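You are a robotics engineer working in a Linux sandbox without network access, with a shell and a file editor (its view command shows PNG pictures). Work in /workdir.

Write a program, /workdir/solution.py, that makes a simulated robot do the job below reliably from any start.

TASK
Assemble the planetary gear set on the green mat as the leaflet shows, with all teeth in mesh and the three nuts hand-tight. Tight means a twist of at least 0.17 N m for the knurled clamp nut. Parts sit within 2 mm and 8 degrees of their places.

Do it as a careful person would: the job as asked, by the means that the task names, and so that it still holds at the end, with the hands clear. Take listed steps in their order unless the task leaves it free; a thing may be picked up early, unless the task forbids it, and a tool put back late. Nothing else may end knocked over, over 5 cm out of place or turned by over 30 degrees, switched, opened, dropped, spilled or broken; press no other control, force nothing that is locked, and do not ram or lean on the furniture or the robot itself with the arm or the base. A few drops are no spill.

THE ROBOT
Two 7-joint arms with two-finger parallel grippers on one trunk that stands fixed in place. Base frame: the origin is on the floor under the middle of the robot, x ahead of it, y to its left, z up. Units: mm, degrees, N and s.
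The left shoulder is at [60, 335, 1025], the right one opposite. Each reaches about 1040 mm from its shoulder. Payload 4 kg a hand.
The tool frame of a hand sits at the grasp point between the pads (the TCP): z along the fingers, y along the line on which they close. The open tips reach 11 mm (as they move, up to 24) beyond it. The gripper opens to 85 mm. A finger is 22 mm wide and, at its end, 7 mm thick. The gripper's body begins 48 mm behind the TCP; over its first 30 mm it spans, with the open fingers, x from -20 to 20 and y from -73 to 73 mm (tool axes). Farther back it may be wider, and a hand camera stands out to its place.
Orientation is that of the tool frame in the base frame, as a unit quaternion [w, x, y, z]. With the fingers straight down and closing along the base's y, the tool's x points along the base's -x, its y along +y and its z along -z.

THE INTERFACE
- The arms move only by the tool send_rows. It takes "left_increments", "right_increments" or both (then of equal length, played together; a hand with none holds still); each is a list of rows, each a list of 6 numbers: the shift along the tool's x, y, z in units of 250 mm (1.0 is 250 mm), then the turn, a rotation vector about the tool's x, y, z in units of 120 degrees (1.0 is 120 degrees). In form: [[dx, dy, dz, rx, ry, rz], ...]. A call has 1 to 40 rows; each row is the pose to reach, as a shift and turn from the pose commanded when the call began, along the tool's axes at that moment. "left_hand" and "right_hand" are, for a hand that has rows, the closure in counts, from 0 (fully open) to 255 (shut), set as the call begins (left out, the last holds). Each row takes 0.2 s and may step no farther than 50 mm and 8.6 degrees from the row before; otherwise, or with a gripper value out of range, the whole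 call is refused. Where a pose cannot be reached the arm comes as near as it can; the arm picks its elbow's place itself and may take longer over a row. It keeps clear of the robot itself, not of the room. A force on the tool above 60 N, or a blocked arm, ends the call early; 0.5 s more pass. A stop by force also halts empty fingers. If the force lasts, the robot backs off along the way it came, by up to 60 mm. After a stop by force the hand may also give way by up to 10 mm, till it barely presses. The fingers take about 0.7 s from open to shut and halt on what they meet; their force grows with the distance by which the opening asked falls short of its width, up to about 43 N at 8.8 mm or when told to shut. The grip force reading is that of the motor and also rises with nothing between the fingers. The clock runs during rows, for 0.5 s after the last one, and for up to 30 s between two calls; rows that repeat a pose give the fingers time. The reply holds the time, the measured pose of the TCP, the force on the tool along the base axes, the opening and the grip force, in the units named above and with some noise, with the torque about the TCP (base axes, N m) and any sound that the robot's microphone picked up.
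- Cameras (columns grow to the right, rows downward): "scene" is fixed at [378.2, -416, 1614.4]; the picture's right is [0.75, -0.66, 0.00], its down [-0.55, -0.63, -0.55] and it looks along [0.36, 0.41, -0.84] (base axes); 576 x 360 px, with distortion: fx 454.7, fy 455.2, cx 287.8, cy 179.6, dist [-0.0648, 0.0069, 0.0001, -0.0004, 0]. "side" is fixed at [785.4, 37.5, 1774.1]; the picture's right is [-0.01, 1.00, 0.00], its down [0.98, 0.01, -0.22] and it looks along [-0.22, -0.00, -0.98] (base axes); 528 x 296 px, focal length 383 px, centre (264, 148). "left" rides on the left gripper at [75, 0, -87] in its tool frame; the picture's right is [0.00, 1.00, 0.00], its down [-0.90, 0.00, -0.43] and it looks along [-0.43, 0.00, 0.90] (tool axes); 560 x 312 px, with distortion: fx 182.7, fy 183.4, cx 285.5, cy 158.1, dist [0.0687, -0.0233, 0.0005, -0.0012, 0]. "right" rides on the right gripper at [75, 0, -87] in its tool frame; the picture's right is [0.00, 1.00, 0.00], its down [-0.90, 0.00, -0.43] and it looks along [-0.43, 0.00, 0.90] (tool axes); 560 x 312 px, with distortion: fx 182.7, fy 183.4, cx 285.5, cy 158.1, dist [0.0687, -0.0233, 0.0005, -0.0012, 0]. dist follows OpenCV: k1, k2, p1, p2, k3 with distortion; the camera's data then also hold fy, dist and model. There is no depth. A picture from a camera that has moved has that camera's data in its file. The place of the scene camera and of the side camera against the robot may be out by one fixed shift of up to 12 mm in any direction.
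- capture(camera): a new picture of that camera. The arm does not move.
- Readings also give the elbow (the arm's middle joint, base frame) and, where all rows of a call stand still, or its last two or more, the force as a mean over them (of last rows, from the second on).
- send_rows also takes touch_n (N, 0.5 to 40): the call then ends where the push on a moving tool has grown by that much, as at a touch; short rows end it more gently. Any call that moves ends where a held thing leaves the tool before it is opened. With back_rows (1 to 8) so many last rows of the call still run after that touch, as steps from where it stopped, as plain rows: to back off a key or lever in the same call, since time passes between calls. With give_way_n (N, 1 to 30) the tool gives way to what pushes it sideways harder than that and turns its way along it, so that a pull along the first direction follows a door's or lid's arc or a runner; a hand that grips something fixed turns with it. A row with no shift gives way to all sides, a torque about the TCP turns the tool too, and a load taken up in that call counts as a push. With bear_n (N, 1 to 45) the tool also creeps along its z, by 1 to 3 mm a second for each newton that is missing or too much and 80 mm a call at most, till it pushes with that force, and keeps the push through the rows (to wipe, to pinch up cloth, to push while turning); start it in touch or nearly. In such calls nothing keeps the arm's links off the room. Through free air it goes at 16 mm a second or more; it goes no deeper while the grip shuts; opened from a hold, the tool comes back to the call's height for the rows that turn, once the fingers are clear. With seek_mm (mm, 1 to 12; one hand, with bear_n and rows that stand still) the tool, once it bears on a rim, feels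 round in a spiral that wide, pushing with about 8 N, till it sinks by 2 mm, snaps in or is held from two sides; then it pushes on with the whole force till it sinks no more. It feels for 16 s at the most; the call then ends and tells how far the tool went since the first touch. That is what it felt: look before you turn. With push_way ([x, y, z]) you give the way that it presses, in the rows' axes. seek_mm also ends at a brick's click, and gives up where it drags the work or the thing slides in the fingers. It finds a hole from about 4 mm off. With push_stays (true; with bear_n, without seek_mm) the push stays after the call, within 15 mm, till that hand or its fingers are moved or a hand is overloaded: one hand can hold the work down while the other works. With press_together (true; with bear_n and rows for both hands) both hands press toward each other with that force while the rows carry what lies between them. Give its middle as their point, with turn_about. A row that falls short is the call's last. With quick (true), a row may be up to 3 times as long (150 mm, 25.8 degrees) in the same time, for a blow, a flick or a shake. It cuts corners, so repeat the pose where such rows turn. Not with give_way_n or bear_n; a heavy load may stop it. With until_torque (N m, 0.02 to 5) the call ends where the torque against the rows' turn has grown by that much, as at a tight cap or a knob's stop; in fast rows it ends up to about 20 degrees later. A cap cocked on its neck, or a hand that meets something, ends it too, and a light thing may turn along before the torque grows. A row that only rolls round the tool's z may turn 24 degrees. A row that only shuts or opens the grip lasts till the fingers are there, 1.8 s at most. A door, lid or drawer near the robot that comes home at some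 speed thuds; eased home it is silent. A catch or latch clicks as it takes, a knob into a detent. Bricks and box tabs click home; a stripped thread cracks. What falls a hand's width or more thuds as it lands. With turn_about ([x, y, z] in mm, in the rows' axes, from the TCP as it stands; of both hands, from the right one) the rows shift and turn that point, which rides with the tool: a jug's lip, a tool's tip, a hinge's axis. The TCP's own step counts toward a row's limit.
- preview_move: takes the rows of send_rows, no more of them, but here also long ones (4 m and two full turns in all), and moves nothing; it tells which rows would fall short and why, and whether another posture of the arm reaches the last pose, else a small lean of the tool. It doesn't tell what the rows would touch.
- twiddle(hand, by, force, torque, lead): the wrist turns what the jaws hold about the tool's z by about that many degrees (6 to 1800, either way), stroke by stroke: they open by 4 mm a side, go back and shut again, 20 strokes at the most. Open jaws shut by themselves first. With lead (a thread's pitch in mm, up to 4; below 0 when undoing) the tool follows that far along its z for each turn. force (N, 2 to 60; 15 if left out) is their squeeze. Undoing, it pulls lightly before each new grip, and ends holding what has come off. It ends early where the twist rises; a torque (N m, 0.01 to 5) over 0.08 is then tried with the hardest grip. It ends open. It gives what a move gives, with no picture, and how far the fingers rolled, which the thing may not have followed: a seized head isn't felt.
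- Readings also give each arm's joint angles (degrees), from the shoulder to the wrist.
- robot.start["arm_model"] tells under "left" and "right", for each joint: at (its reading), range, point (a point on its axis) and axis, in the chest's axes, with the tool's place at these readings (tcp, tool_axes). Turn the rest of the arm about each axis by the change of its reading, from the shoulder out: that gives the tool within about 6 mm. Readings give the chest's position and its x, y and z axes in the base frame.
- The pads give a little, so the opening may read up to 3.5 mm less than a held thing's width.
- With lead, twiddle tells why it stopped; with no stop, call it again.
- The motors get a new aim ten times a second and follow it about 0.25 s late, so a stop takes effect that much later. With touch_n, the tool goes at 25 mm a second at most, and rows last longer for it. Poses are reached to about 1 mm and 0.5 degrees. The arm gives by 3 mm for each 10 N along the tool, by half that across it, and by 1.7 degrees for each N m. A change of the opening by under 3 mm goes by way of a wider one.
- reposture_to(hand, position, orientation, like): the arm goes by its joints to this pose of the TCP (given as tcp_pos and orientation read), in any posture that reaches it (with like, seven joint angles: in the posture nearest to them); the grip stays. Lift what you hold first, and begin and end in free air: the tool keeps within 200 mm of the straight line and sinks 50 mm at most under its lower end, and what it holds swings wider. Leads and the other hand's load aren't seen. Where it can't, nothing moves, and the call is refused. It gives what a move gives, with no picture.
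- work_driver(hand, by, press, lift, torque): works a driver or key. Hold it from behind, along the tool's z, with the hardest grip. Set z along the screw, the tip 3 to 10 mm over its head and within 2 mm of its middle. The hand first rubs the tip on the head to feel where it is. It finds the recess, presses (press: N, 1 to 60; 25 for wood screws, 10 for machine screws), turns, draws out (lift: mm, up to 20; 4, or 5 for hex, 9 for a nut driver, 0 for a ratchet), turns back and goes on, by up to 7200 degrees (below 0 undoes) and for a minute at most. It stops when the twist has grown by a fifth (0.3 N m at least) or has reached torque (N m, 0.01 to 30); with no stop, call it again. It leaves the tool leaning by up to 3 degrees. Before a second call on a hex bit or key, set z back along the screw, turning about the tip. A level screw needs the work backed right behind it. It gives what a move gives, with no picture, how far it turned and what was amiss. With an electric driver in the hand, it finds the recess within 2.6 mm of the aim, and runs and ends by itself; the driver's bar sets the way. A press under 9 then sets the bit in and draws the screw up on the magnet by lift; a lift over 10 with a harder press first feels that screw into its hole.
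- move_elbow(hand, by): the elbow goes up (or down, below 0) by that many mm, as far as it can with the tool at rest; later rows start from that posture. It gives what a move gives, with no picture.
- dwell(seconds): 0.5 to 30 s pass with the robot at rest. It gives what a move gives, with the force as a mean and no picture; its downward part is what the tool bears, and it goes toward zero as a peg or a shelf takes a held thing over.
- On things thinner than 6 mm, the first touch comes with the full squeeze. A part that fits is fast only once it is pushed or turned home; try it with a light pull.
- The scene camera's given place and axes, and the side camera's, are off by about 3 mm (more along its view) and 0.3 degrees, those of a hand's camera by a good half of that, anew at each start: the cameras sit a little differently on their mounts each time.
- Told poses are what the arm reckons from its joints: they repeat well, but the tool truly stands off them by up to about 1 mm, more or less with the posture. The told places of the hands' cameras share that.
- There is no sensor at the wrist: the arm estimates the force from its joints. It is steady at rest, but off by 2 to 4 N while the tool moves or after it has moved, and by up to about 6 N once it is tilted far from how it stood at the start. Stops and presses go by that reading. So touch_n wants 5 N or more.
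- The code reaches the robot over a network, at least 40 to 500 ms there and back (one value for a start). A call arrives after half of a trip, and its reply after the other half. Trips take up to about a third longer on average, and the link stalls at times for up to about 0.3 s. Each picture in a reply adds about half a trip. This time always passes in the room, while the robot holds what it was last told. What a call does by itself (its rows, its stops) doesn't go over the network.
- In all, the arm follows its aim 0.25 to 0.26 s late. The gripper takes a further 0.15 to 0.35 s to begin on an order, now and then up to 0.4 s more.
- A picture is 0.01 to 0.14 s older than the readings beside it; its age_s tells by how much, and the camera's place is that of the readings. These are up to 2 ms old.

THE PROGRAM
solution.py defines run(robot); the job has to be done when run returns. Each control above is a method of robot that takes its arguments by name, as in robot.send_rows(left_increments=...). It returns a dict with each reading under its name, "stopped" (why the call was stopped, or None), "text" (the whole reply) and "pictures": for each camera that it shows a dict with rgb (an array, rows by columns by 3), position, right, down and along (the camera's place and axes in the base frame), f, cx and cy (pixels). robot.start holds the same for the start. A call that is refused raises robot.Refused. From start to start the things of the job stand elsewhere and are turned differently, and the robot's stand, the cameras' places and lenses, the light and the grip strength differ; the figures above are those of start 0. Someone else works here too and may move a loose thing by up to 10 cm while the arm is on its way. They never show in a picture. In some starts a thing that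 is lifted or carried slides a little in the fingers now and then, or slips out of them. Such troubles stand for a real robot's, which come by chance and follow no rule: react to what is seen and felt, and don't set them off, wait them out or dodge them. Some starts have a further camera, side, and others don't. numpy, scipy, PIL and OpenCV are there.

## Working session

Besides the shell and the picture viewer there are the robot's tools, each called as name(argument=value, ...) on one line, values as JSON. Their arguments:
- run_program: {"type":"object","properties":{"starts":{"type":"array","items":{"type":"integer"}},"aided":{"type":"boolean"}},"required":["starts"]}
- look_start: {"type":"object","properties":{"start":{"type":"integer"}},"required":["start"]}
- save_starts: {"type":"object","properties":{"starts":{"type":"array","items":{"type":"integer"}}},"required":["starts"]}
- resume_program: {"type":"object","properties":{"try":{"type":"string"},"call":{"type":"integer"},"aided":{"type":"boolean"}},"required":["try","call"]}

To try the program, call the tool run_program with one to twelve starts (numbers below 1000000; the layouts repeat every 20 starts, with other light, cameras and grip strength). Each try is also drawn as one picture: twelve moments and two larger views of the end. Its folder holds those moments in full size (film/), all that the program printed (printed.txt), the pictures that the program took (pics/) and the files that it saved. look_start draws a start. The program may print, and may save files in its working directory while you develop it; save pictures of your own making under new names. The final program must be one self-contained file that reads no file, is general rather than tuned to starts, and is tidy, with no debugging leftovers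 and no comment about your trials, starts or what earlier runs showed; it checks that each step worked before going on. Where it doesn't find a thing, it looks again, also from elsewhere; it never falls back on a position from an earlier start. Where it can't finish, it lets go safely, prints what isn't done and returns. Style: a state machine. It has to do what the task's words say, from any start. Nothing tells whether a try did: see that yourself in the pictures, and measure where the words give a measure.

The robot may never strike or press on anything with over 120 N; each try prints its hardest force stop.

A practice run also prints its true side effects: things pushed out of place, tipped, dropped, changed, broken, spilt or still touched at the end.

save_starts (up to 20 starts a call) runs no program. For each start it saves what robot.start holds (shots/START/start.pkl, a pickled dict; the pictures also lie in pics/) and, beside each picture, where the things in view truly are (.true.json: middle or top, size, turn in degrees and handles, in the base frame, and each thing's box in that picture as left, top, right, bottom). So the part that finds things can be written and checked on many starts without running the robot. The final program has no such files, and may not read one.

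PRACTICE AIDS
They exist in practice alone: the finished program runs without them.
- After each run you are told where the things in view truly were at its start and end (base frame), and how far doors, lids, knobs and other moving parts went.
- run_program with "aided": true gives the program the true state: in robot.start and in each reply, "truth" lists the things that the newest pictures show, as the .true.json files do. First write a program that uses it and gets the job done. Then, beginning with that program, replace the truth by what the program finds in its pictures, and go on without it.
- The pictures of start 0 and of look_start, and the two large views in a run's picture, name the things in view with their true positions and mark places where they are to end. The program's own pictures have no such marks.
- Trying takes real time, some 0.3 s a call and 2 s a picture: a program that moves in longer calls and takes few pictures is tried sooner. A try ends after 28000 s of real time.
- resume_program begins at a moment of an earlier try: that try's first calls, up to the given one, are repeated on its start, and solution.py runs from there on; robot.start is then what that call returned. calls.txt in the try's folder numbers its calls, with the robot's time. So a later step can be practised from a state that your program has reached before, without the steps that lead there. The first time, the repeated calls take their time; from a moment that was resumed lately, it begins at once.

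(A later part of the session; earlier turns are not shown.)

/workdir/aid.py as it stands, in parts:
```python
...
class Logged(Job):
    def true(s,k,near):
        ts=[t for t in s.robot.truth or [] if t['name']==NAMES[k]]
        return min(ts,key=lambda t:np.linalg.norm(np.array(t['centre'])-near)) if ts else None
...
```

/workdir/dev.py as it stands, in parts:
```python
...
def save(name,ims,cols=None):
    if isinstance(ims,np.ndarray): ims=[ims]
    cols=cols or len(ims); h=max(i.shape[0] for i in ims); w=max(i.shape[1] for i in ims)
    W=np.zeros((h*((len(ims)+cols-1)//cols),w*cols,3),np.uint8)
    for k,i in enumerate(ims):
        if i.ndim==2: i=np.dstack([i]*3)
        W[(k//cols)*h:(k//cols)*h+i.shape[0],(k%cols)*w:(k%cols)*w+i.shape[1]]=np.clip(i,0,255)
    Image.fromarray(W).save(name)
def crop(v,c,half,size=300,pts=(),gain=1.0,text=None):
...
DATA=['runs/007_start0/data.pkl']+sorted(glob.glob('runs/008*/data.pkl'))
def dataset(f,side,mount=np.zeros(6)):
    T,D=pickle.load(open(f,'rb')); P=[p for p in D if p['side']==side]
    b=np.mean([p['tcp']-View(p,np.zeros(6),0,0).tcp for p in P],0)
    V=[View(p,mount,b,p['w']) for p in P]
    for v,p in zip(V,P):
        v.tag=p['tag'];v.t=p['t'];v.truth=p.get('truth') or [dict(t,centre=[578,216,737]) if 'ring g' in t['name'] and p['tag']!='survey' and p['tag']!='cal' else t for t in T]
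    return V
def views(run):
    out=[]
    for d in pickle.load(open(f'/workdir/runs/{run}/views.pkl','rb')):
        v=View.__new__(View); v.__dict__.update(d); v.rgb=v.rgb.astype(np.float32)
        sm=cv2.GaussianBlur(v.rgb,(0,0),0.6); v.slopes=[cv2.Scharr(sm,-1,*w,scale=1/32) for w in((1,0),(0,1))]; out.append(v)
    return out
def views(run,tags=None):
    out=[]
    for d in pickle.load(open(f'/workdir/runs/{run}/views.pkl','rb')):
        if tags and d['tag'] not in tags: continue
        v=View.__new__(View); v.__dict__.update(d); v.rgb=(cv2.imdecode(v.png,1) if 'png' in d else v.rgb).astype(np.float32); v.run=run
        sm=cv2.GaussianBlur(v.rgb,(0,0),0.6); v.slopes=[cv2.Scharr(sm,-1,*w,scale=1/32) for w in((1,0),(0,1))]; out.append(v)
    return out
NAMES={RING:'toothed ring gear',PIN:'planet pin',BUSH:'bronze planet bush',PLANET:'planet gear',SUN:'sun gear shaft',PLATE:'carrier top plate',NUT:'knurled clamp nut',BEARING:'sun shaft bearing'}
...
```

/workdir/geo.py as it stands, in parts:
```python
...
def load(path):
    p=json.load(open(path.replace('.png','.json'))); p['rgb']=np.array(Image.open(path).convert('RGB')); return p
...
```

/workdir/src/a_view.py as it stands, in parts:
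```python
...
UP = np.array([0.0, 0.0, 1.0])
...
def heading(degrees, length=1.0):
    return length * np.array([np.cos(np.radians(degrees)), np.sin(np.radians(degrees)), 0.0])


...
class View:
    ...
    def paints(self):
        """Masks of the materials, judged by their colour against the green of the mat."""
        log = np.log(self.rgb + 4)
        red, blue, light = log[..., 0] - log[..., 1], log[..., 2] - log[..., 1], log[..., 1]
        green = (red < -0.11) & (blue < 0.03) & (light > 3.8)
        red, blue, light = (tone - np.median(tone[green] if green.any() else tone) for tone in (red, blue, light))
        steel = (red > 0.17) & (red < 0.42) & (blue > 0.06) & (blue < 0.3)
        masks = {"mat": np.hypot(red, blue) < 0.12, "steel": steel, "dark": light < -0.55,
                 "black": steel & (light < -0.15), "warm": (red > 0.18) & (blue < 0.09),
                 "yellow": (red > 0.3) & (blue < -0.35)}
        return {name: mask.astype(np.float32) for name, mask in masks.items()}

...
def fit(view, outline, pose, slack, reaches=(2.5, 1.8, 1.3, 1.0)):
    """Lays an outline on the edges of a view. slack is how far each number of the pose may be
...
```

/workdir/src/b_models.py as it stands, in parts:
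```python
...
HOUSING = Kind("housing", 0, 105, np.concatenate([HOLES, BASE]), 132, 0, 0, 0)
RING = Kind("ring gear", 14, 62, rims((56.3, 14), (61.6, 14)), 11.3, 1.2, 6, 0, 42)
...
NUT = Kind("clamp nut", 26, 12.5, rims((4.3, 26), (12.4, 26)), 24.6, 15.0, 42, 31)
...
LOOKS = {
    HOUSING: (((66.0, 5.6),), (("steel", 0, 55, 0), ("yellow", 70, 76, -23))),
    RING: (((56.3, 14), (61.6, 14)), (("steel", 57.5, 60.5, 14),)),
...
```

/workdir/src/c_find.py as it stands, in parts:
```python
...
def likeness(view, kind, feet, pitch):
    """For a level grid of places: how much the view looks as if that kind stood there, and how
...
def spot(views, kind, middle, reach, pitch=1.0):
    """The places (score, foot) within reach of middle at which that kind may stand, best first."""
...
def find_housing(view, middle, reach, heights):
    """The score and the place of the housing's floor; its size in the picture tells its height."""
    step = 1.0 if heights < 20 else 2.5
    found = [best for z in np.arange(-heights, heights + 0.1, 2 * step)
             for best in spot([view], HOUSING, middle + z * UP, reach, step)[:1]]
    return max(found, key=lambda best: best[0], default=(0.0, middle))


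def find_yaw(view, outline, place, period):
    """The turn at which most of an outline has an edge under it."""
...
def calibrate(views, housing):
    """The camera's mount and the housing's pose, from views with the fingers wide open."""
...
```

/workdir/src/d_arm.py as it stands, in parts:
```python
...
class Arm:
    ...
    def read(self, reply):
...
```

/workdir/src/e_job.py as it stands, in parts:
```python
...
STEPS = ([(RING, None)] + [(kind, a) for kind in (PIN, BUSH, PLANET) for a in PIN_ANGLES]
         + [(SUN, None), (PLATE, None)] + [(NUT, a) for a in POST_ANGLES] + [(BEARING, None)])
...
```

View /workdir/start0/pics/000_scene.png

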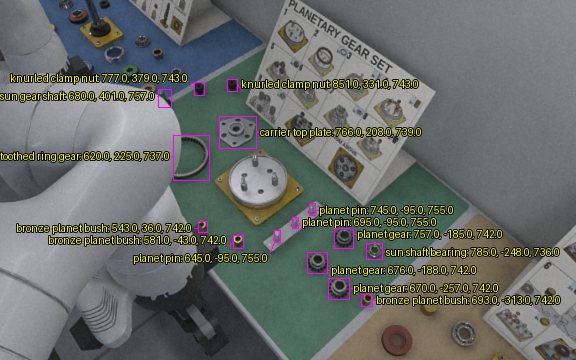

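```bash
cd /workdir && cat > t8.py <<'E'
from dev import *
import time
f=DATA[0]
V=[v for v in dataset(f,'left') if v.tag=='cal']
print([(v.eye.round(),v.opening) for v in V])
v=V[0]
ims=[v.rgb]+[v.paints[k]*255 for k in('steel','yellow','mat')]
save('v/a.png',ims,2)
feet=np.stack(np.meshgrid(np.arange(-200,200.),np.arange(-200,200.),[0.],indexing='ij'),-1)[:,:,0]+[705,40,764]
s,t=likeness(v,HOUSING,feet,1.0);print(s.max(),np.unravel_index(s.argmax(),s.shape),t[200,200],t.max())
E
python3 t8.py
```

```text
[(array([ 678.,    8., 1013.]), 85.1), (array([661., 138., 912.]), 85.1), (array([717.,  34., 947.]), 85.1), (array([602.,  11., 913.]), 85.1), (array([762.,  23., 948.]), 85.1)]
0.054687146 (np.int64(399), np.int64(213)) 0.9914450918269002 0.9999999999999487
```

View /workdir/v/a.png

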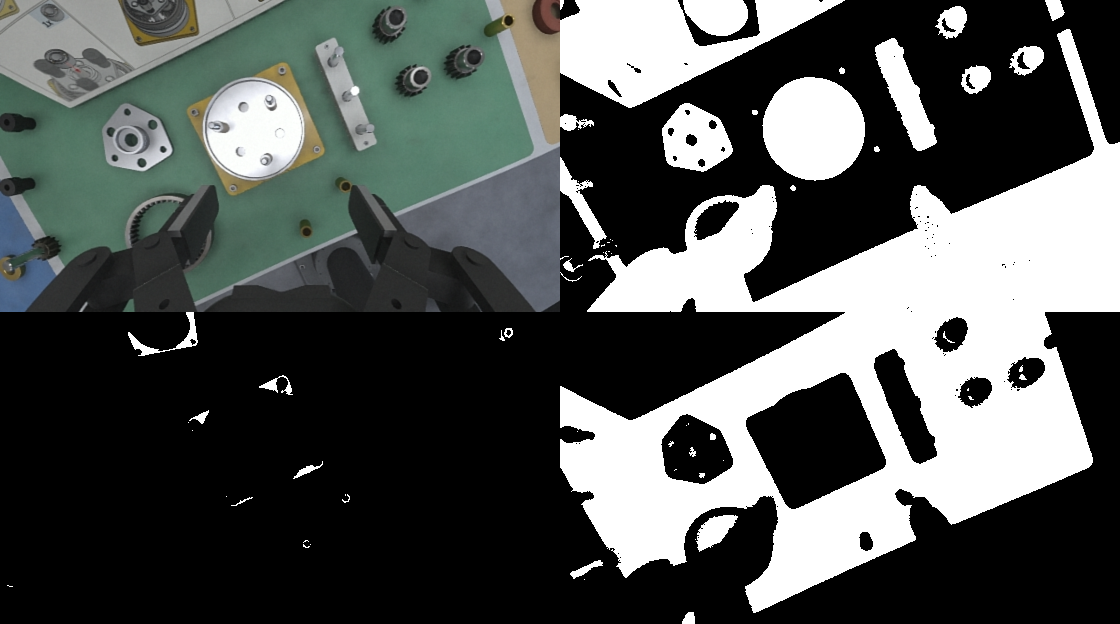

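```bash
cd /workdir && python3 - <<'E'
s=open('src/b_models.py').read()
s=s.replace('("yellow", 70, 76, -23)','("warm", 70, 76, -23)')
open('src/b_models.py','w').write(s)
s=open('src/a_view.py').read()
s=s.replace('''"warm": (red > 0.18) & (blue < 0.09),
                 "yellow": (red > 0.3) & (blue < -0.35)}''','''"warm": (red > 0.18) & (blue < 0.09)}''')
open('src/a_view.py','w').write(s)
E
cat > t8.py <<'E'
from dev import *
import time
cal=pickle.load(open('cal3.pkl','rb'))
for f in DATA:
    V=[v for v in dataset(f,'left') if v.tag=='cal'];t=time.time()
    s,p=find_housing(V[0],np.array([690,60,750.]),(200,300),50);t1=time.time()-t;s2,p2=find_housing(V[0],p,15,10);y=find_yaw(V[0],HOUSING.outline,p2,360)
    m,H,q=calibrate(V,np.r_[p2,y])
    print('%.2f'%s,p,'%.2f'%s2,p2,y,m-cal[f,'left'][0],H,'%.2f'%q,'%.1f %.1f'%(t1,time.time()-t))
E
python3 t8.py
```

```text
0.60 [707.   39.5 770. ] 0.68 [707.   38.5 768. ] 0.0 [-0.01 -0.01 -0.    0.    0.   -0.  ] [704.67  39.28 764.6   -0.1 ] 0.70 2.9 18.3
0.51 [704.5  39.5 770. ] 0.62 [705.5  39.5 768. ] 0.0 [ 0.  0. -0.  0. -0.  0.] [704.23  39.93 763.33  -0.09] 0.68 2.7 16.4
0.55 [704.5  39.5 770. ] 0.65 [704.5  39.5 766. ] 0.0 [-0.01  0.01  0.   -0.    0.    0.  ] [704.33  39.86 763.53  -0.09] 0.62 3.1 18.8
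0.58 [704.5  39.5 770. ] 0.67 [705.5  39.5 764. ] 0.0 [-0.    0.01 -0.01  0.    0.    0.  ] [704.09  39.72 763.58  -0.04] 0.68 2.8 17.3
0.57 [707.   39.5 770. ] 0.68 [707.   38.5 768. ] 0.0 [-0.    0.    0.01 -0.    0.    0.  ] [705.    39.99 764.66   0.04] 0.67 3.1 15.7
0.55 [704.5  39.5 770. ] 0.66 [705.5  38.5 764. ] 0.0 [ 0.  0.  0.  0. -0.  0.] [704.57  40.38 763.8   -0.08] 0.66 2.0 12.6
```

```bash
cd /workdir && cat > t9.py <<'E'
from dev import *
import collections
R=[];oth=collections.defaultdict(list)
for s in range(20):
    T={}
    for f in glob.glob(f'shots/{s}/pics/*.true.json'):
        j=json.load(open(f)); j=j if isinstance(j,list) else j.get('things',j)
        for t in j: T[t['name'],tuple(np.round(t.get('centre') or t.get('middle') or t.get('top')))]=t
    for (n,c),t in T.items():
        if n==NAMES[RING]: R.append((int(c[0]),int(c[1]),int(np.hypot(c[0]-60,c[1]-335))))
        if n not in NAMES.values(): oth[n].append((c,t.get('size')))
print(R)
for n,v in oth.items(): print(n,len(v),v[0])
E
python3 t9.py | cut -c1-400
cat > t10.py <<'E'
from dev import *
exec(open('src/d_arm.py').read());exec(open('src/e_job.py').read())
def seat(H,i):
    k,a=STEPS[i];r=0 if a is None else 40 if k is NUT else 33.75
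    return H[:3]+heading(H[3]+(a or 0),r)+k.seat*UP
for r in('020_start5','020_start7'):
    V=views(r,['inspect'])
    for a,b in zip(V[::2],V[1::2]):
      o=''
      for i in (a.done,a.done+1):
        k=STEPS[i][0];f=seat(a.H,i)
        F=[fit(v,k.outline,np.r_[f,a.H[3]],(2,2,0,0)) for v in(a,b)]
        top=f+k.outline[:,0,2].mean()*UP;sl=[(v.eye-top)[:2]/(v.eye-top)[2] for v in(a,b)];d=sl[0]-sl[1]
        dz=(F[1][0]-F[0][0])[:2]@d/(d@d)
        o+='%12s %s dz %5.1f q %.2f %.2f |'%(k.name,F[0][0][:2]+sl[0]*dz-f[:2],dz,F[0][1],F[1][1])
      print(r[-1],o)
E
python3 t10.py
```

```text
[(620, 225, 570), (620, 225, 570), (620, 225, 570), (620, 225, 570), (620, 225, 570), (620, 225, 570), (620, 225, 570), (620, 225, 570), (620, 225, 570), (620, 225, 570), (620, 225, 570), (620, 225, 570), (620, 225, 570), (611, 225, 561), (620, 225, 570), (620, 225, 570), (620, 225, 570), (604, 224, 555), (611, 225, 561), (620, 225, 570)]
5    ring gear [ 0.3  -0.35] dz   0.5 q 0.71 0.71 |  planet pin [-1.88  0.53] dz   5.2 q 0.15 0.15 |
5   planet pin [-0.2  -0.93] dz   1.1 q 0.52 0.67 |  planet pin [ 0.25 -1.26] dz  -1.3 q 0.26 0.11 |
5   planet pin [-0.11  1.04] dz   0.9 q 0.48 0.59 |  planet pin [0.07 0.74] dz   0.0 q 0.15 0.26 |
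5   planet pin [-0.92 -0.46] dz   3.0 q 0.59 0.70 |        bush [-1.89  0.01] dz   6.6 q 0.34 0.22 |
5         bush [ 0.79 -0.41] dz   0.3 q 0.47 0.38 |        bush [ 0.1  -0.54] dz  -1.6 q 0.48 0.29 |
5         bush [0.44 0.05] dz  -0.1 q 0.66 0.80 |        bush [-0.11 -0.02] dz  -1.5 q 0.44 0.29 |
5         bush [ 0.53 -0.38] dz  -0.2 q 0.72 0.73 | planet gear [0.43 0.15] dz   0.2 q 0.29 0.23 |
7    ring gear [0.02 0.42] dz  -0.1 q 0.57 0.47 |  planet pin [-4.25 -0.06] dz   6.0 q 0.41 0.19 |
7   planet pin [-0.2  -0.64] dz   1.5 q 0.48 0.70 |  planet pin [ 0.17 -1.5 ] dz  -0.3 q 0.19 0.11 |
7   planet pin [0.07 0.57] dz   1.2 q 0.56 0.67 |  planet pin [-0.86 -0.42] dz   0.8 q 0.22 0.15 |
7   planet pin [0.88 2.96] dz   5.1 q 0.33 0.26 |        bush [-1.59 -0.16] dz   5.7 q 0.33 0.22 |
7         bush [-0.08 -0.52] dz   1.1 q 0.54 0.48 |        bush [ 0.41 -0.69] dz  -1.7 q 0.43 0.41 |
7         bush [-0.   -0.49] dz   1.5 q 0.71 0.78 |        bush [0.17 1.62] dz  -2.4 q 0.20 0.13 |
7         bush [0.02 1.27] dz   2.2 q 0.22 0.09 | planet gear [-0.83  0.73] dz   3.0 q 0.32 0.27 |
7  planet gear [0.69 0.95] dz  -0.2 q 0.41 0.62 | planet gear [0.23 0.41] dz  -2.8 q 0.32 0.46 |
7  planet gear [0.69 0.86] dz  -3.1 q 0.60 0.47 | planet gear [ 0.8  -1.55] dz  -6.2 q 0.15 0.23 |
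```

```bash
cd /workdir && cat > t10.py <<'E'
from dev import *
import dev
exec(open('src/d_arm.py').read());exec(open('src/e_job.py').read())
def seat(H,i):
    k,a=STEPS[i];r=0 if a is None else 40 if k is NUT else 33.75
    return H[:3]+heading(H[3]+(a or 0),r)+k.seat*UP
ims=[]
for r in('020_start5','020_start7'):
    V=views(r,['inspect'])
    for a,b in zip(V[::2],V[1::2]):
      o=''
      for v in (a,b): v.paints['mat'][:]=1
      for i in (a.done,a.done+1):
        k=STEPS[i][0];f=seat(a.H,i)
        o+='%12s'%k.name
        for v in(a,b):
            s=spot([v],k,f,3,.5)[:1]
            o+=' %.2f %14s'%(s[0][0],(s[0][1]-f)[:2].round(1)) if s else ' '*20
        o+='|'
      print(r[-1],o)
      if a.done in(3,6,8): ims+=[crop(v,a.H[:3]+[0,0,15],75,380) for v in(a,b)]
save('v/a.png',ims,4)
E
python3 t10.py; ls shots/0 shots/0/pics; head -c 600 shots/0/pics/000_scene.true.json
```

```text
5    ring gear 0.63    [ 0.5 -0.5] 0.67    [ 0.  -0.5]|  planet pin 0.45      [-3.  0.]                    |
5   planet pin 0.75    [ 1.5 -0.5] 0.52    [-0.5 -0.5]|  planet pin                                        |
5   planet pin 0.77    [-0.5  0.5] 0.72        [0. 1.]|  planet pin                                        |
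5   planet pin 0.75      [-1. -1.] 0.75    [ 0.  -0.5]|        bush                                        |
5         bush                                        |        bush                                        |
5         bush                     0.18      [-2.  0.]|        bush                                        |
5         bush                     0.12      [-2.  1.]| planet gear 0.42      [-1.  0.] 0.24    [ 2.5 -0.5]|
7    ring gear 0.67      [0.5 0.5] 0.63      [0.  0.5]|  planet pin                                        |
7   planet pin 0.72    [ 1.  -0.5] 0.54    [ 0.  -0.5]|  planet pin                                        |
7   planet pin 0.80      [-1.  0.] 0.75      [0.  0.5]|  planet pin                                        |
7   planet pin                                        |        bush                                        |
7         bush 0.11    [-2.   0.5] 0.24    [-1.5  1.5]|        bush                                        |
7         bush                     0.27    [-2.   0.5]|        bush                                        |
7         bush                                        | planet gear 0.35    [-1.5  1. ]                    |
7  planet gear 0.72      [0.  1.5] 0.63      [0.5 1.5]| planet gear 0.44      [ 2. -2.] 0.47    [-0.5  0. ]|
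7  planet gear 0.72        [1. 0.] 0.68    [-0.5  0. ]| planet gear                                        |
shots/0:
pics
start.pkl

shots/0/pics:
000_left.json
000_left.png
000_left.true.json
000_right.json
000_right.png
000_right.true.json
000_scene.json
000_scene.png
000_scene.true.json
000_side.json
000_side.png
000_side.true.json
{"time_s": 0.0, "things": [{"name": "toothed ring gear", "centre": [620.0, 225.0, 737.0], "size": [123.0, 124.0, 14.0], "yaw": -128.0, "tilt": 0, "foot_top_z": [730.0, 744.0], "box": [173, 135, 209, 180]}, {"name": "planet pin", "centre": [645.0, -95.0, 755.0], "size": [12.0, 12.0, 42.0], "yaw": 137.0, "tilt": 0, "foot_top_z": [734.0, 776.0], "box": [274, 230, 280, 242]}, {"name": "bronze planet bush", "centre": [581.0, -43.0, 742.0], "size": [18.0, 18.0, 24.0], "yaw": -151.0, "tilt": 0, "foot_top_z": [730.0, 754.0], "box": [233, 235, 243, 248]}, {"name": "planet gear", "centre": [676.0, -188.
```

View /workdir/v/a.png

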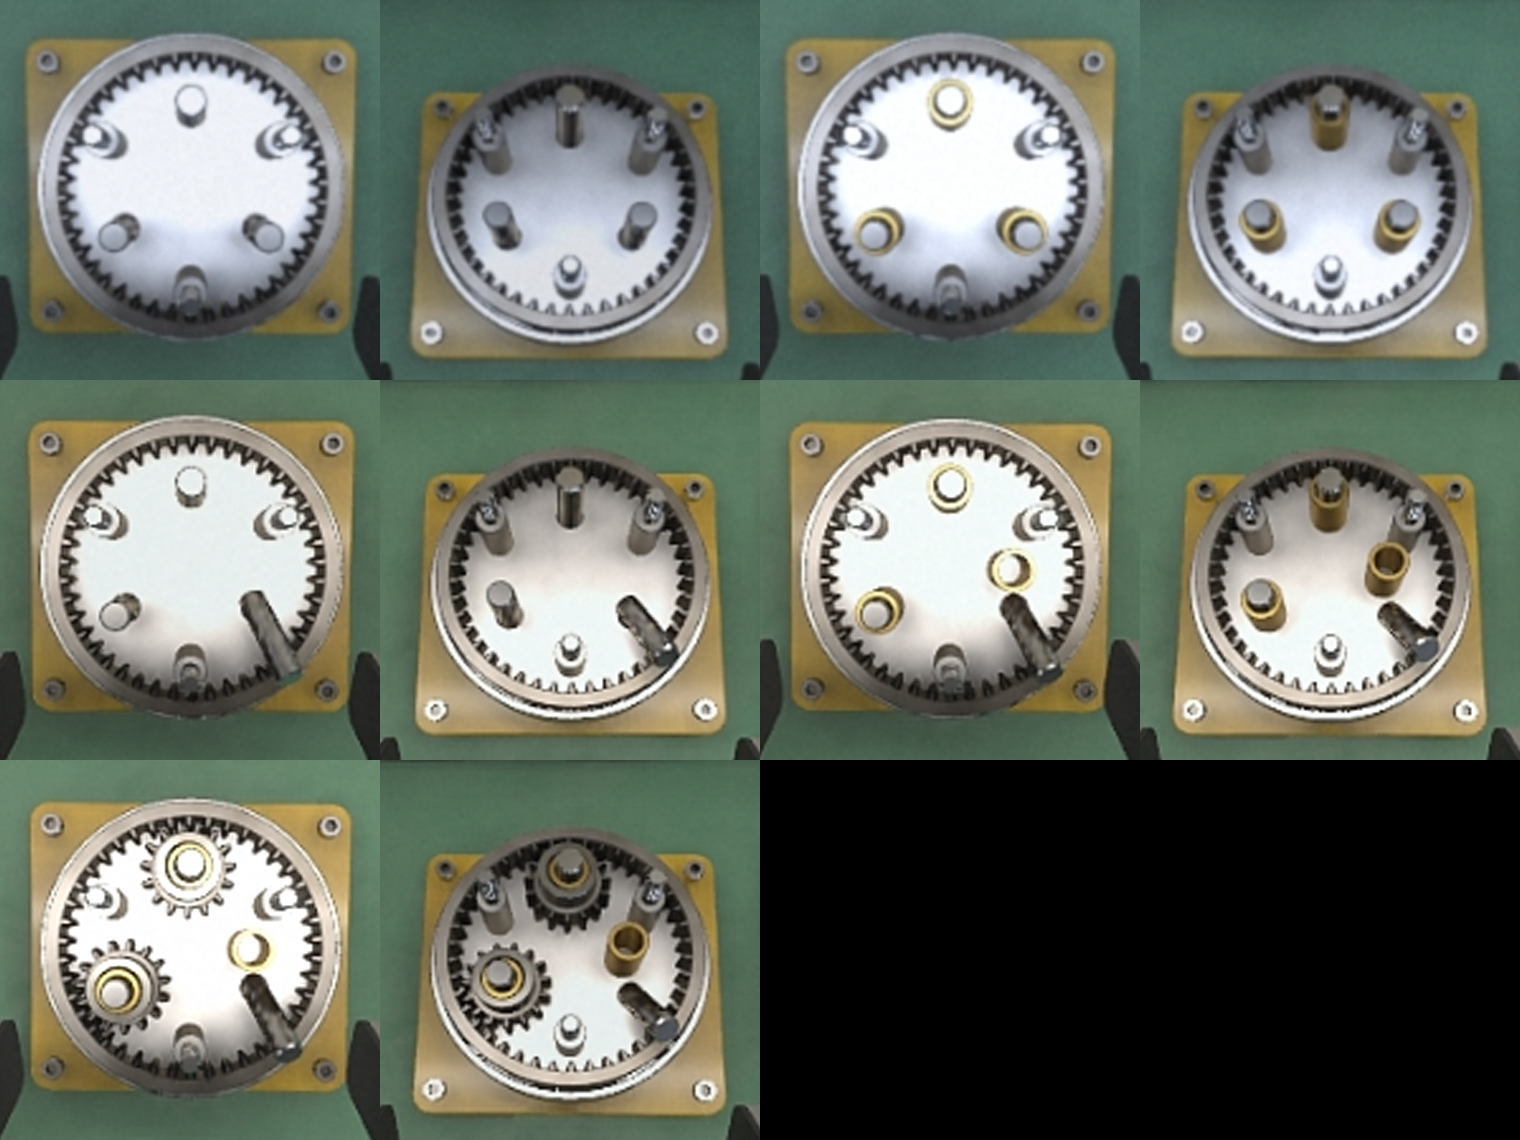

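```bash
cd /workdir && grep -v '^$' runs/020_start7/printed.txt | cut -c1-190 | head -60; grep -h -m3 -A12 'as much as' runs/020_start7/calls.txt | head -30 | cut -c1-200
```

```text
45 ring gear grip [-84.7 183.6 -34. ] F [-1.9  2.2  0.4] w 11.2 h 30 true-seat [-84.2 183.8 -34.1] tilt 0 yaw -129.0 true-est [ 0.4  0.3 -0.1] 
46 ring gear lift [-84.4 183.   -9. ] F [-3.1 -0.3 -3.9] w 11.2 h 30 true-seat [-84.2 182.8  -9.1] tilt 0 yaw -129.0 true-est [ 0.1 -0.2 -0.1] 
47 ring gear hover [-0.4  0.9 13.5] F [-1.9 -0.5 -1.7] w 11.2 h 30 true-seat [-0.2  0.8 12.9] tilt 0 yaw -129.0 true-est [ 0.1 -0.1 -0.6] 
   in hand [-0.3 -0.6 -0.3] 0.54
51 ring gear lower [ 0.1 -0.2  1.7] F [-3.8 -0.2  4.2] w 11.2 h 30 true-seat [0.8 0.8 1.9] tilt 0 yaw -129.0 true-est [0.7 1.  0.3] 
53 ring gear up [677.1  89.2 824.9] F [-4.4  0.2 -0.5] w 19.1 h 30 true-seat [ 0.8 -0.2 -0.1] tilt 0 yaw -129.0 
58 ring gear press [ 0.5  0.1 -0.8] [675.5  90.9 801.9] F [-2.4  0.3  2. ] w 0.0 h 30 true-seat [ 0.8 -0.2 -0.1] tilt 0 yaw -129.0 STOP
59 ring gear pressed [ 1.6 -0.3 -0.7] [676.6  90.6 802. ] F [-1.9  1.1  5.1] w 0.0 h 30 true-seat [ 0.8 -0.2 -0.1] tilt 0 yaw -129.0 
   ring -0.51 0.63 -0.43
74 planet pin grip [ -93.5 -133.9  -20. ] F [-1.6 -1.4  0.6] w 11.9 h 0 true-seat [ -93.3 -133.6  -19.7] tilt 1 yaw 137.0 true-est [0.2 0.3 0.3] 
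75 planet pin lift [ -93.1 -134.4    5.7] F [-1.9 -1.3 -0.1] w 11.9 h 0 true-seat [ -93.3 -133.6    6.3] tilt 1 yaw 137.0 true-est [-0.2  0.8  0.6] 
76 planet pin hover [-1.6  0.9 17.7] F [-0.4  0.  -1.8] w 11.9 h 0 true-seat [-2.3  1.4 18.3] tilt 1 yaw 137.0 true-est [-0.7  0.5  0.6] 
   in hand [-1.1  0.2  1.3] 0.63
80 planet pin lower [-0.1  0.4  1.1] F [-2.3 -4.3  6.9] w 11.9 h 0 true-seat [0.7 0.4 0.3] tilt 1 yaw 137.0 true-est [ 0.8  0.  -0.8] 
82 planet pin up [733.3  39.8 833.6] F [-1.9 -2.1 -1.3] w 19.5 h 0 true-seat [0.7 0.4 0.3] tilt 0 yaw 137.0 
99 planet pin grip [   6.4 -163.7  -20. ] F [-1.1 -2.8 -0.8] w 11.9 h 0 true-seat [   7.3 -163.7  -19.7] tilt 1 yaw -14.0 true-est [1.  0.  0.3] 
100 planet pin lift [   6.3 -163.8    4.7] F [-1.2 -1.  -0.6] w 11.9 h 0 true-seat [   7.3 -163.7    5.3] tilt 1 yaw -14.0 true-est [1.1 0.1 0.6] 
101 planet pin hover [-1.6  0.9 17.5] F [-2.5 -1.2 -0.1] w 11.9 h 15 true-seat [-0.7  1.3 17.3] tilt 1 yaw 1.0 true-est [ 1.   0.4 -0.2] 
   in hand [-1.3 -0.3 -4.9] 0.93
106 planet pin lower [-0.2 -0.4 -5.2] F [-0.1 -0.8  0.9] w 11.6 h 15 true-seat [1.3 0.3 0.3] tilt 2 yaw 2.0 true-est [1.5 0.7 5.6] 
108 planet pin up [682.3  66.9 840.7] F [-0.1  0.3 -1.1] w 19.5 h 15 true-seat [0.3 0.3 0.3] tilt 0 yaw 2.0 
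122 planet pin grip [  55.7 -106.1  -20. ] F [-1.3 -2.2 -0.1] w 11.9 h 0 true-seat [  57.3 -105.3  -19.7] tilt 0 yaw 85.0 true-est [1.5 0.8 0.3] 
123 planet pin lift [  55.6 -106.1    5.7] F [-1.4 -0.9  0.9] w 11.9 h 0 true-seat [  57.3 -105.3    6.3] tilt 0 yaw 85.0 true-est [1.6 0.8 0.6] 
124 planet pin hover [-2.2  0.4 17.2] F [ 0.  -1.9 -0.6] w 11.9 h 15 true-seat [-0.7  1.7 17.3] tilt 0 yaw 99.0 true-est [1.5 1.3 0.2] 
   in hand [-0.9 -0.3 -5.6] 0.78
127 planet pin lower [1.9 1.  4.5] F [-1.5 -1.5  0.8] w 11.9 h 15 true-seat [ 4.3  1.7 10.3] tilt 0 yaw 99.0 true-est [2.4 0.7 5.9] STOP
128 planet pin wiggle [3.  2.1 4.3] F [-1.  -1.8  4.6] w 11.9 h 15 true-seat [ 5.3  2.7 10.3] tilt 1 yaw 99.0 true-est [2.2 0.6 6.1] 
129 planet pin lower [4.9 2.6 4.4] F [-4.5 -3.2 15.4] w 11.9 h 15 true-seat [ 6.3  3.7 10.3] tilt 2 yaw 99.0 true-est [1.4 1.1 5.9] 
130 planet pin wiggle [7.3 4.  3.9] F [-2.4 -3.2 16.4] w 11.9 h 15 true-seat [ 7.3  4.7 10.3] tilt 4 yaw 97.0 true-est [-0.   0.7  6.4] 
131 planet pin lower [9.4 4.5 3.1] F [-3.4 -3.5 26.7] w 11.9 h 15 true-seat [ 9.3  4.7 10.3] tilt 6 yaw 97.0 true-est [-0.1  0.2  7.3] 
132 planet pin wiggle [11.7  6.   1.8] F [-0.6 -2.5 25.7] w 11.6 h 15 true-seat [10.3  5.7 10.3] tilt 10 yaw 96.0 true-est [-1.4 -0.3  8.5] 
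133 planet pin lower [13.1  6.9  0.9] F [-1.8 -2.8 31.4] w 11.6 h 15 true-seat [11.3  6.7 10.3] tilt 13 yaw 96.0 true-est [-1.8 -0.2  9.4] 
135 planet pin up [684.6   9.8 813.8] F [-1.3 -1.6 -0.3] w 19.5 h 15 true-seat [-9.7 -4.3  2.3] tilt 53 yaw 107.0 
148 bush grip [-199.2 -188.3  -34. ] F [-0.9 -1.3  0.9] w 18.2 h 0 true-seat [-198.3 -187.6  -33.7] tilt 0 yaw -86.0 true-est [0.8 0.7 0.3] 
149 bush lift [-199.4 -188.3   -8.2] F [-1.1 -2.5 -1. ] w 18.2 h 0 true-seat [-198.3 -187.6   -7.7] tilt 0 yaw -86.0 true-est [1.  0.7 0.5] 
150 bush hover [ 0.1  0.9 40.7] F [ 0.5 -1.   0.7] w 18.2 h 30 true-seat [ 0.7  2.4 41.3] tilt 0 yaw -56.0 true-est [0.6 1.5 0.6] 
   in hand [-0.5 -0.2 -0.9] 0.67
153 bush lower [-0.3 -0.2 -0.8] F [-4.8 -5.4  6.7] w 18.2 h 30 true-seat [0.7 1.4 0.3] tilt 0 yaw -56.0 true-est [0.9 1.7 1.1] 
155 bush up [732.6  37.1 834. ] F [-1.2 -1.5 -1.9] w 25.7 h 30 true-seat [0.7 1.4 0.3] tilt 0 yaw -56.0 
170 bush grip [-149.8 -318.4  -34. ] F [-2.2 -0.4  0.5] w 17.5 h 0 true-seat [-148.7 -317.7  -33.7] tilt 1 yaw 157.0 true-est [1.1 0.7 0.3] 
171 bush lift [-149.1 -318.4   -8.4] F [-1.2 -0.6  0.3] w 17.5 h 0 true-seat [-147.7 -317.7   -8.7] tilt 1 yaw 157.0 true-est [ 1.4  0.7 -0.3] 
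172 bush hover [ 0.4  1.6 40.5] F [-0.6 -0.7 -0.2] w 17.5 h 15 true-seat [ 0.3  2.3 40.3] tilt 1 yaw 172.0 true-est [-0.1  0.7 -0.2] 
   in hand [-0.4 -0.4 -1.1] 0.61
177 bush lower [ 0.1 -0.6 -0.9] F [-2.6 -2.3  6.1] w 17.5 h 15 true-seat [1.3 0.3 0.3] tilt 1 yaw 173.0 true-est [1.3 0.9 1.2] 
179 bush up [681.4  67.4 834.9] F [-0.9  0.  -0.5] w 25.7 h 15 true-seat [0.3 0.3 0.3] tilt 0 yaw 173.0 
193 bush grip [-137.2  -18.   -34. ] F [-2.7 -0.8 -0.9] w 17.2 h 0 true-seat [-136.7  -17.3  -33.7] tilt 0 yaw -136.0 true-est [0.5 0.7 0.3] 
194 bush lift [-137.5  -18.    -8.9] F [-0.8 -1.9 -0.8] w 17.2 h 0 true-seat [-136.7  -17.3   -8.7] tilt 0 yaw -136.0 true-est [0.8 0.7 0.2] 
195 bush hover [ 0.5  1.1 40.1] F [-2.6 -1.7 -0.9] w 17.2 h -15 true-seat [ 1.3  1.7 40.3] tilt 0 yaw -150.0 true-est [0.8 0.7 0.2] 
   in hand [-0.9  0.2 -3.9] 0.81
199 bush lower [6.2 1.9 6.5] F [-0.4 -0.9  2.3] w 17.2 h -15 true-seat [ 7.3  1.7 10.3] tilt 2 yaw -150.0 true-est [ 1.1 -0.1  3.8] STOP
200 bush wiggle [7.1 2.1 5.2] F [ 0.8 -1.2  2. ] w 17.2 h -15 true-seat [9.3 1.7 9.3] tilt 2 yaw -150.0 true-est [ 2.2 -0.4  4.2] 
201 bush lower [11.   3.4  0.7] F [ 4.  -0.5  6.2] w 17.2 h -15 true-seat [12.3  3.7  5.3] tilt 3 yaw -150.0 true-est [1.2 0.3 4.6] 
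203 bush up [686.8  13.4 834.8] F [-2.2 -0.2 -2.2] w 25.7 h -15 true-seat [18.3  4.7  0.3] tilt 0 yaw -139.0 
   ring 0.2 0.34 0.57
218 planet gear grip [ -52.3 -232.3  -34. ] F [-1.2 -1.6  0.8] w 26.7 h 0 true-seat [ -51.3 -231.6  -33.7] tilt 0 yaw 86.0 true-est [1.  0.8 0.3] 
219 planet gear lift [ -52.8 -232.    -9.7] F [-1.8 -1.  -1.6] w 26.7 h 0 true-seat [ -51.3 -231.6   -8.7] tilt 0 yaw 86.0 true-est [1.5 0.4 1. ] 
220 planet gear hover [ 4.6  2.2 40.9] F [-0.7 -0.4 -1.2] w 26.7 h 70 true-seat [ 4.7  4.4 41.3] tilt 1 yaw 156.0 true-est [0.1 2.3 0.4] 
   in hand [-0.4  0.2  0.2] 0.56
223 planet gear lower [0.5 0.4 0.6] F [-2.2 -2.7  7. ] w 26.7 h 70 true-seat [0.7 1.4 0.3] tilt 1 yaw 156.0 true-est [ 0.2  1.1 -0.3] 
225 planet gear up [735.7  34.2 835.6] F [ 0.9 -2.2 -0.5] w 34.0 h 70 true-seat [0.7 1.4 0.3] tilt 0 yaw 156.0 
```

```bash
cd /workdir && python3 - <<'E'
import json,glob,collections,numpy as np
o=collections.defaultdict(set)
for f in glob.glob('shots/*/pics/*.true.json'):
    for t in json.load(open(f))['things']:
        c=t.get('centre') or t.get('top') or t.get('middle')
        o[t['name']].add((tuple(int(x) for x in c),tuple(int(x) for x in t.get('size',[]))))
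for n,v in o.items(): print(n,len(v),sorted(v)[0],sorted(v)[-1])
E
```

```text
toothed ring gear 3 ((604, 224, 737), (123, 124, 14)) ((620, 225, 737), (123, 124, 14))
planet pin 3 ((645, -95, 755), (12, 12, 42)) ((745, -95, 755), (12, 12, 42))
bronze planet bush 60 ((531, -221, 742), (18, 18, 24)) ((693, -313, 742), (18, 18, 24))
planet gear 59 ((626, -268, 742), (41, 41, 24)) ((806, -183, 742), (41, 41, 24))
sun gear shaft 20 ((543, 352, 757), (34, 34, 54)) ((680, 401, 757), (34, 34, 54))
carrier top plate 12 ((759, 202, 739), (94, 99, 18)) ((774, 237, 739), (94, 99, 18))
sun shaft bearing 20 ((725, -294, 736), (32, 32, 13)) ((921, -231, 736), (32, 32, 13))
knurled clamp nut 60 ((543, 354, 743), (25, 25, 26)) ((904, 341, 743), (25, 25, 26))
```

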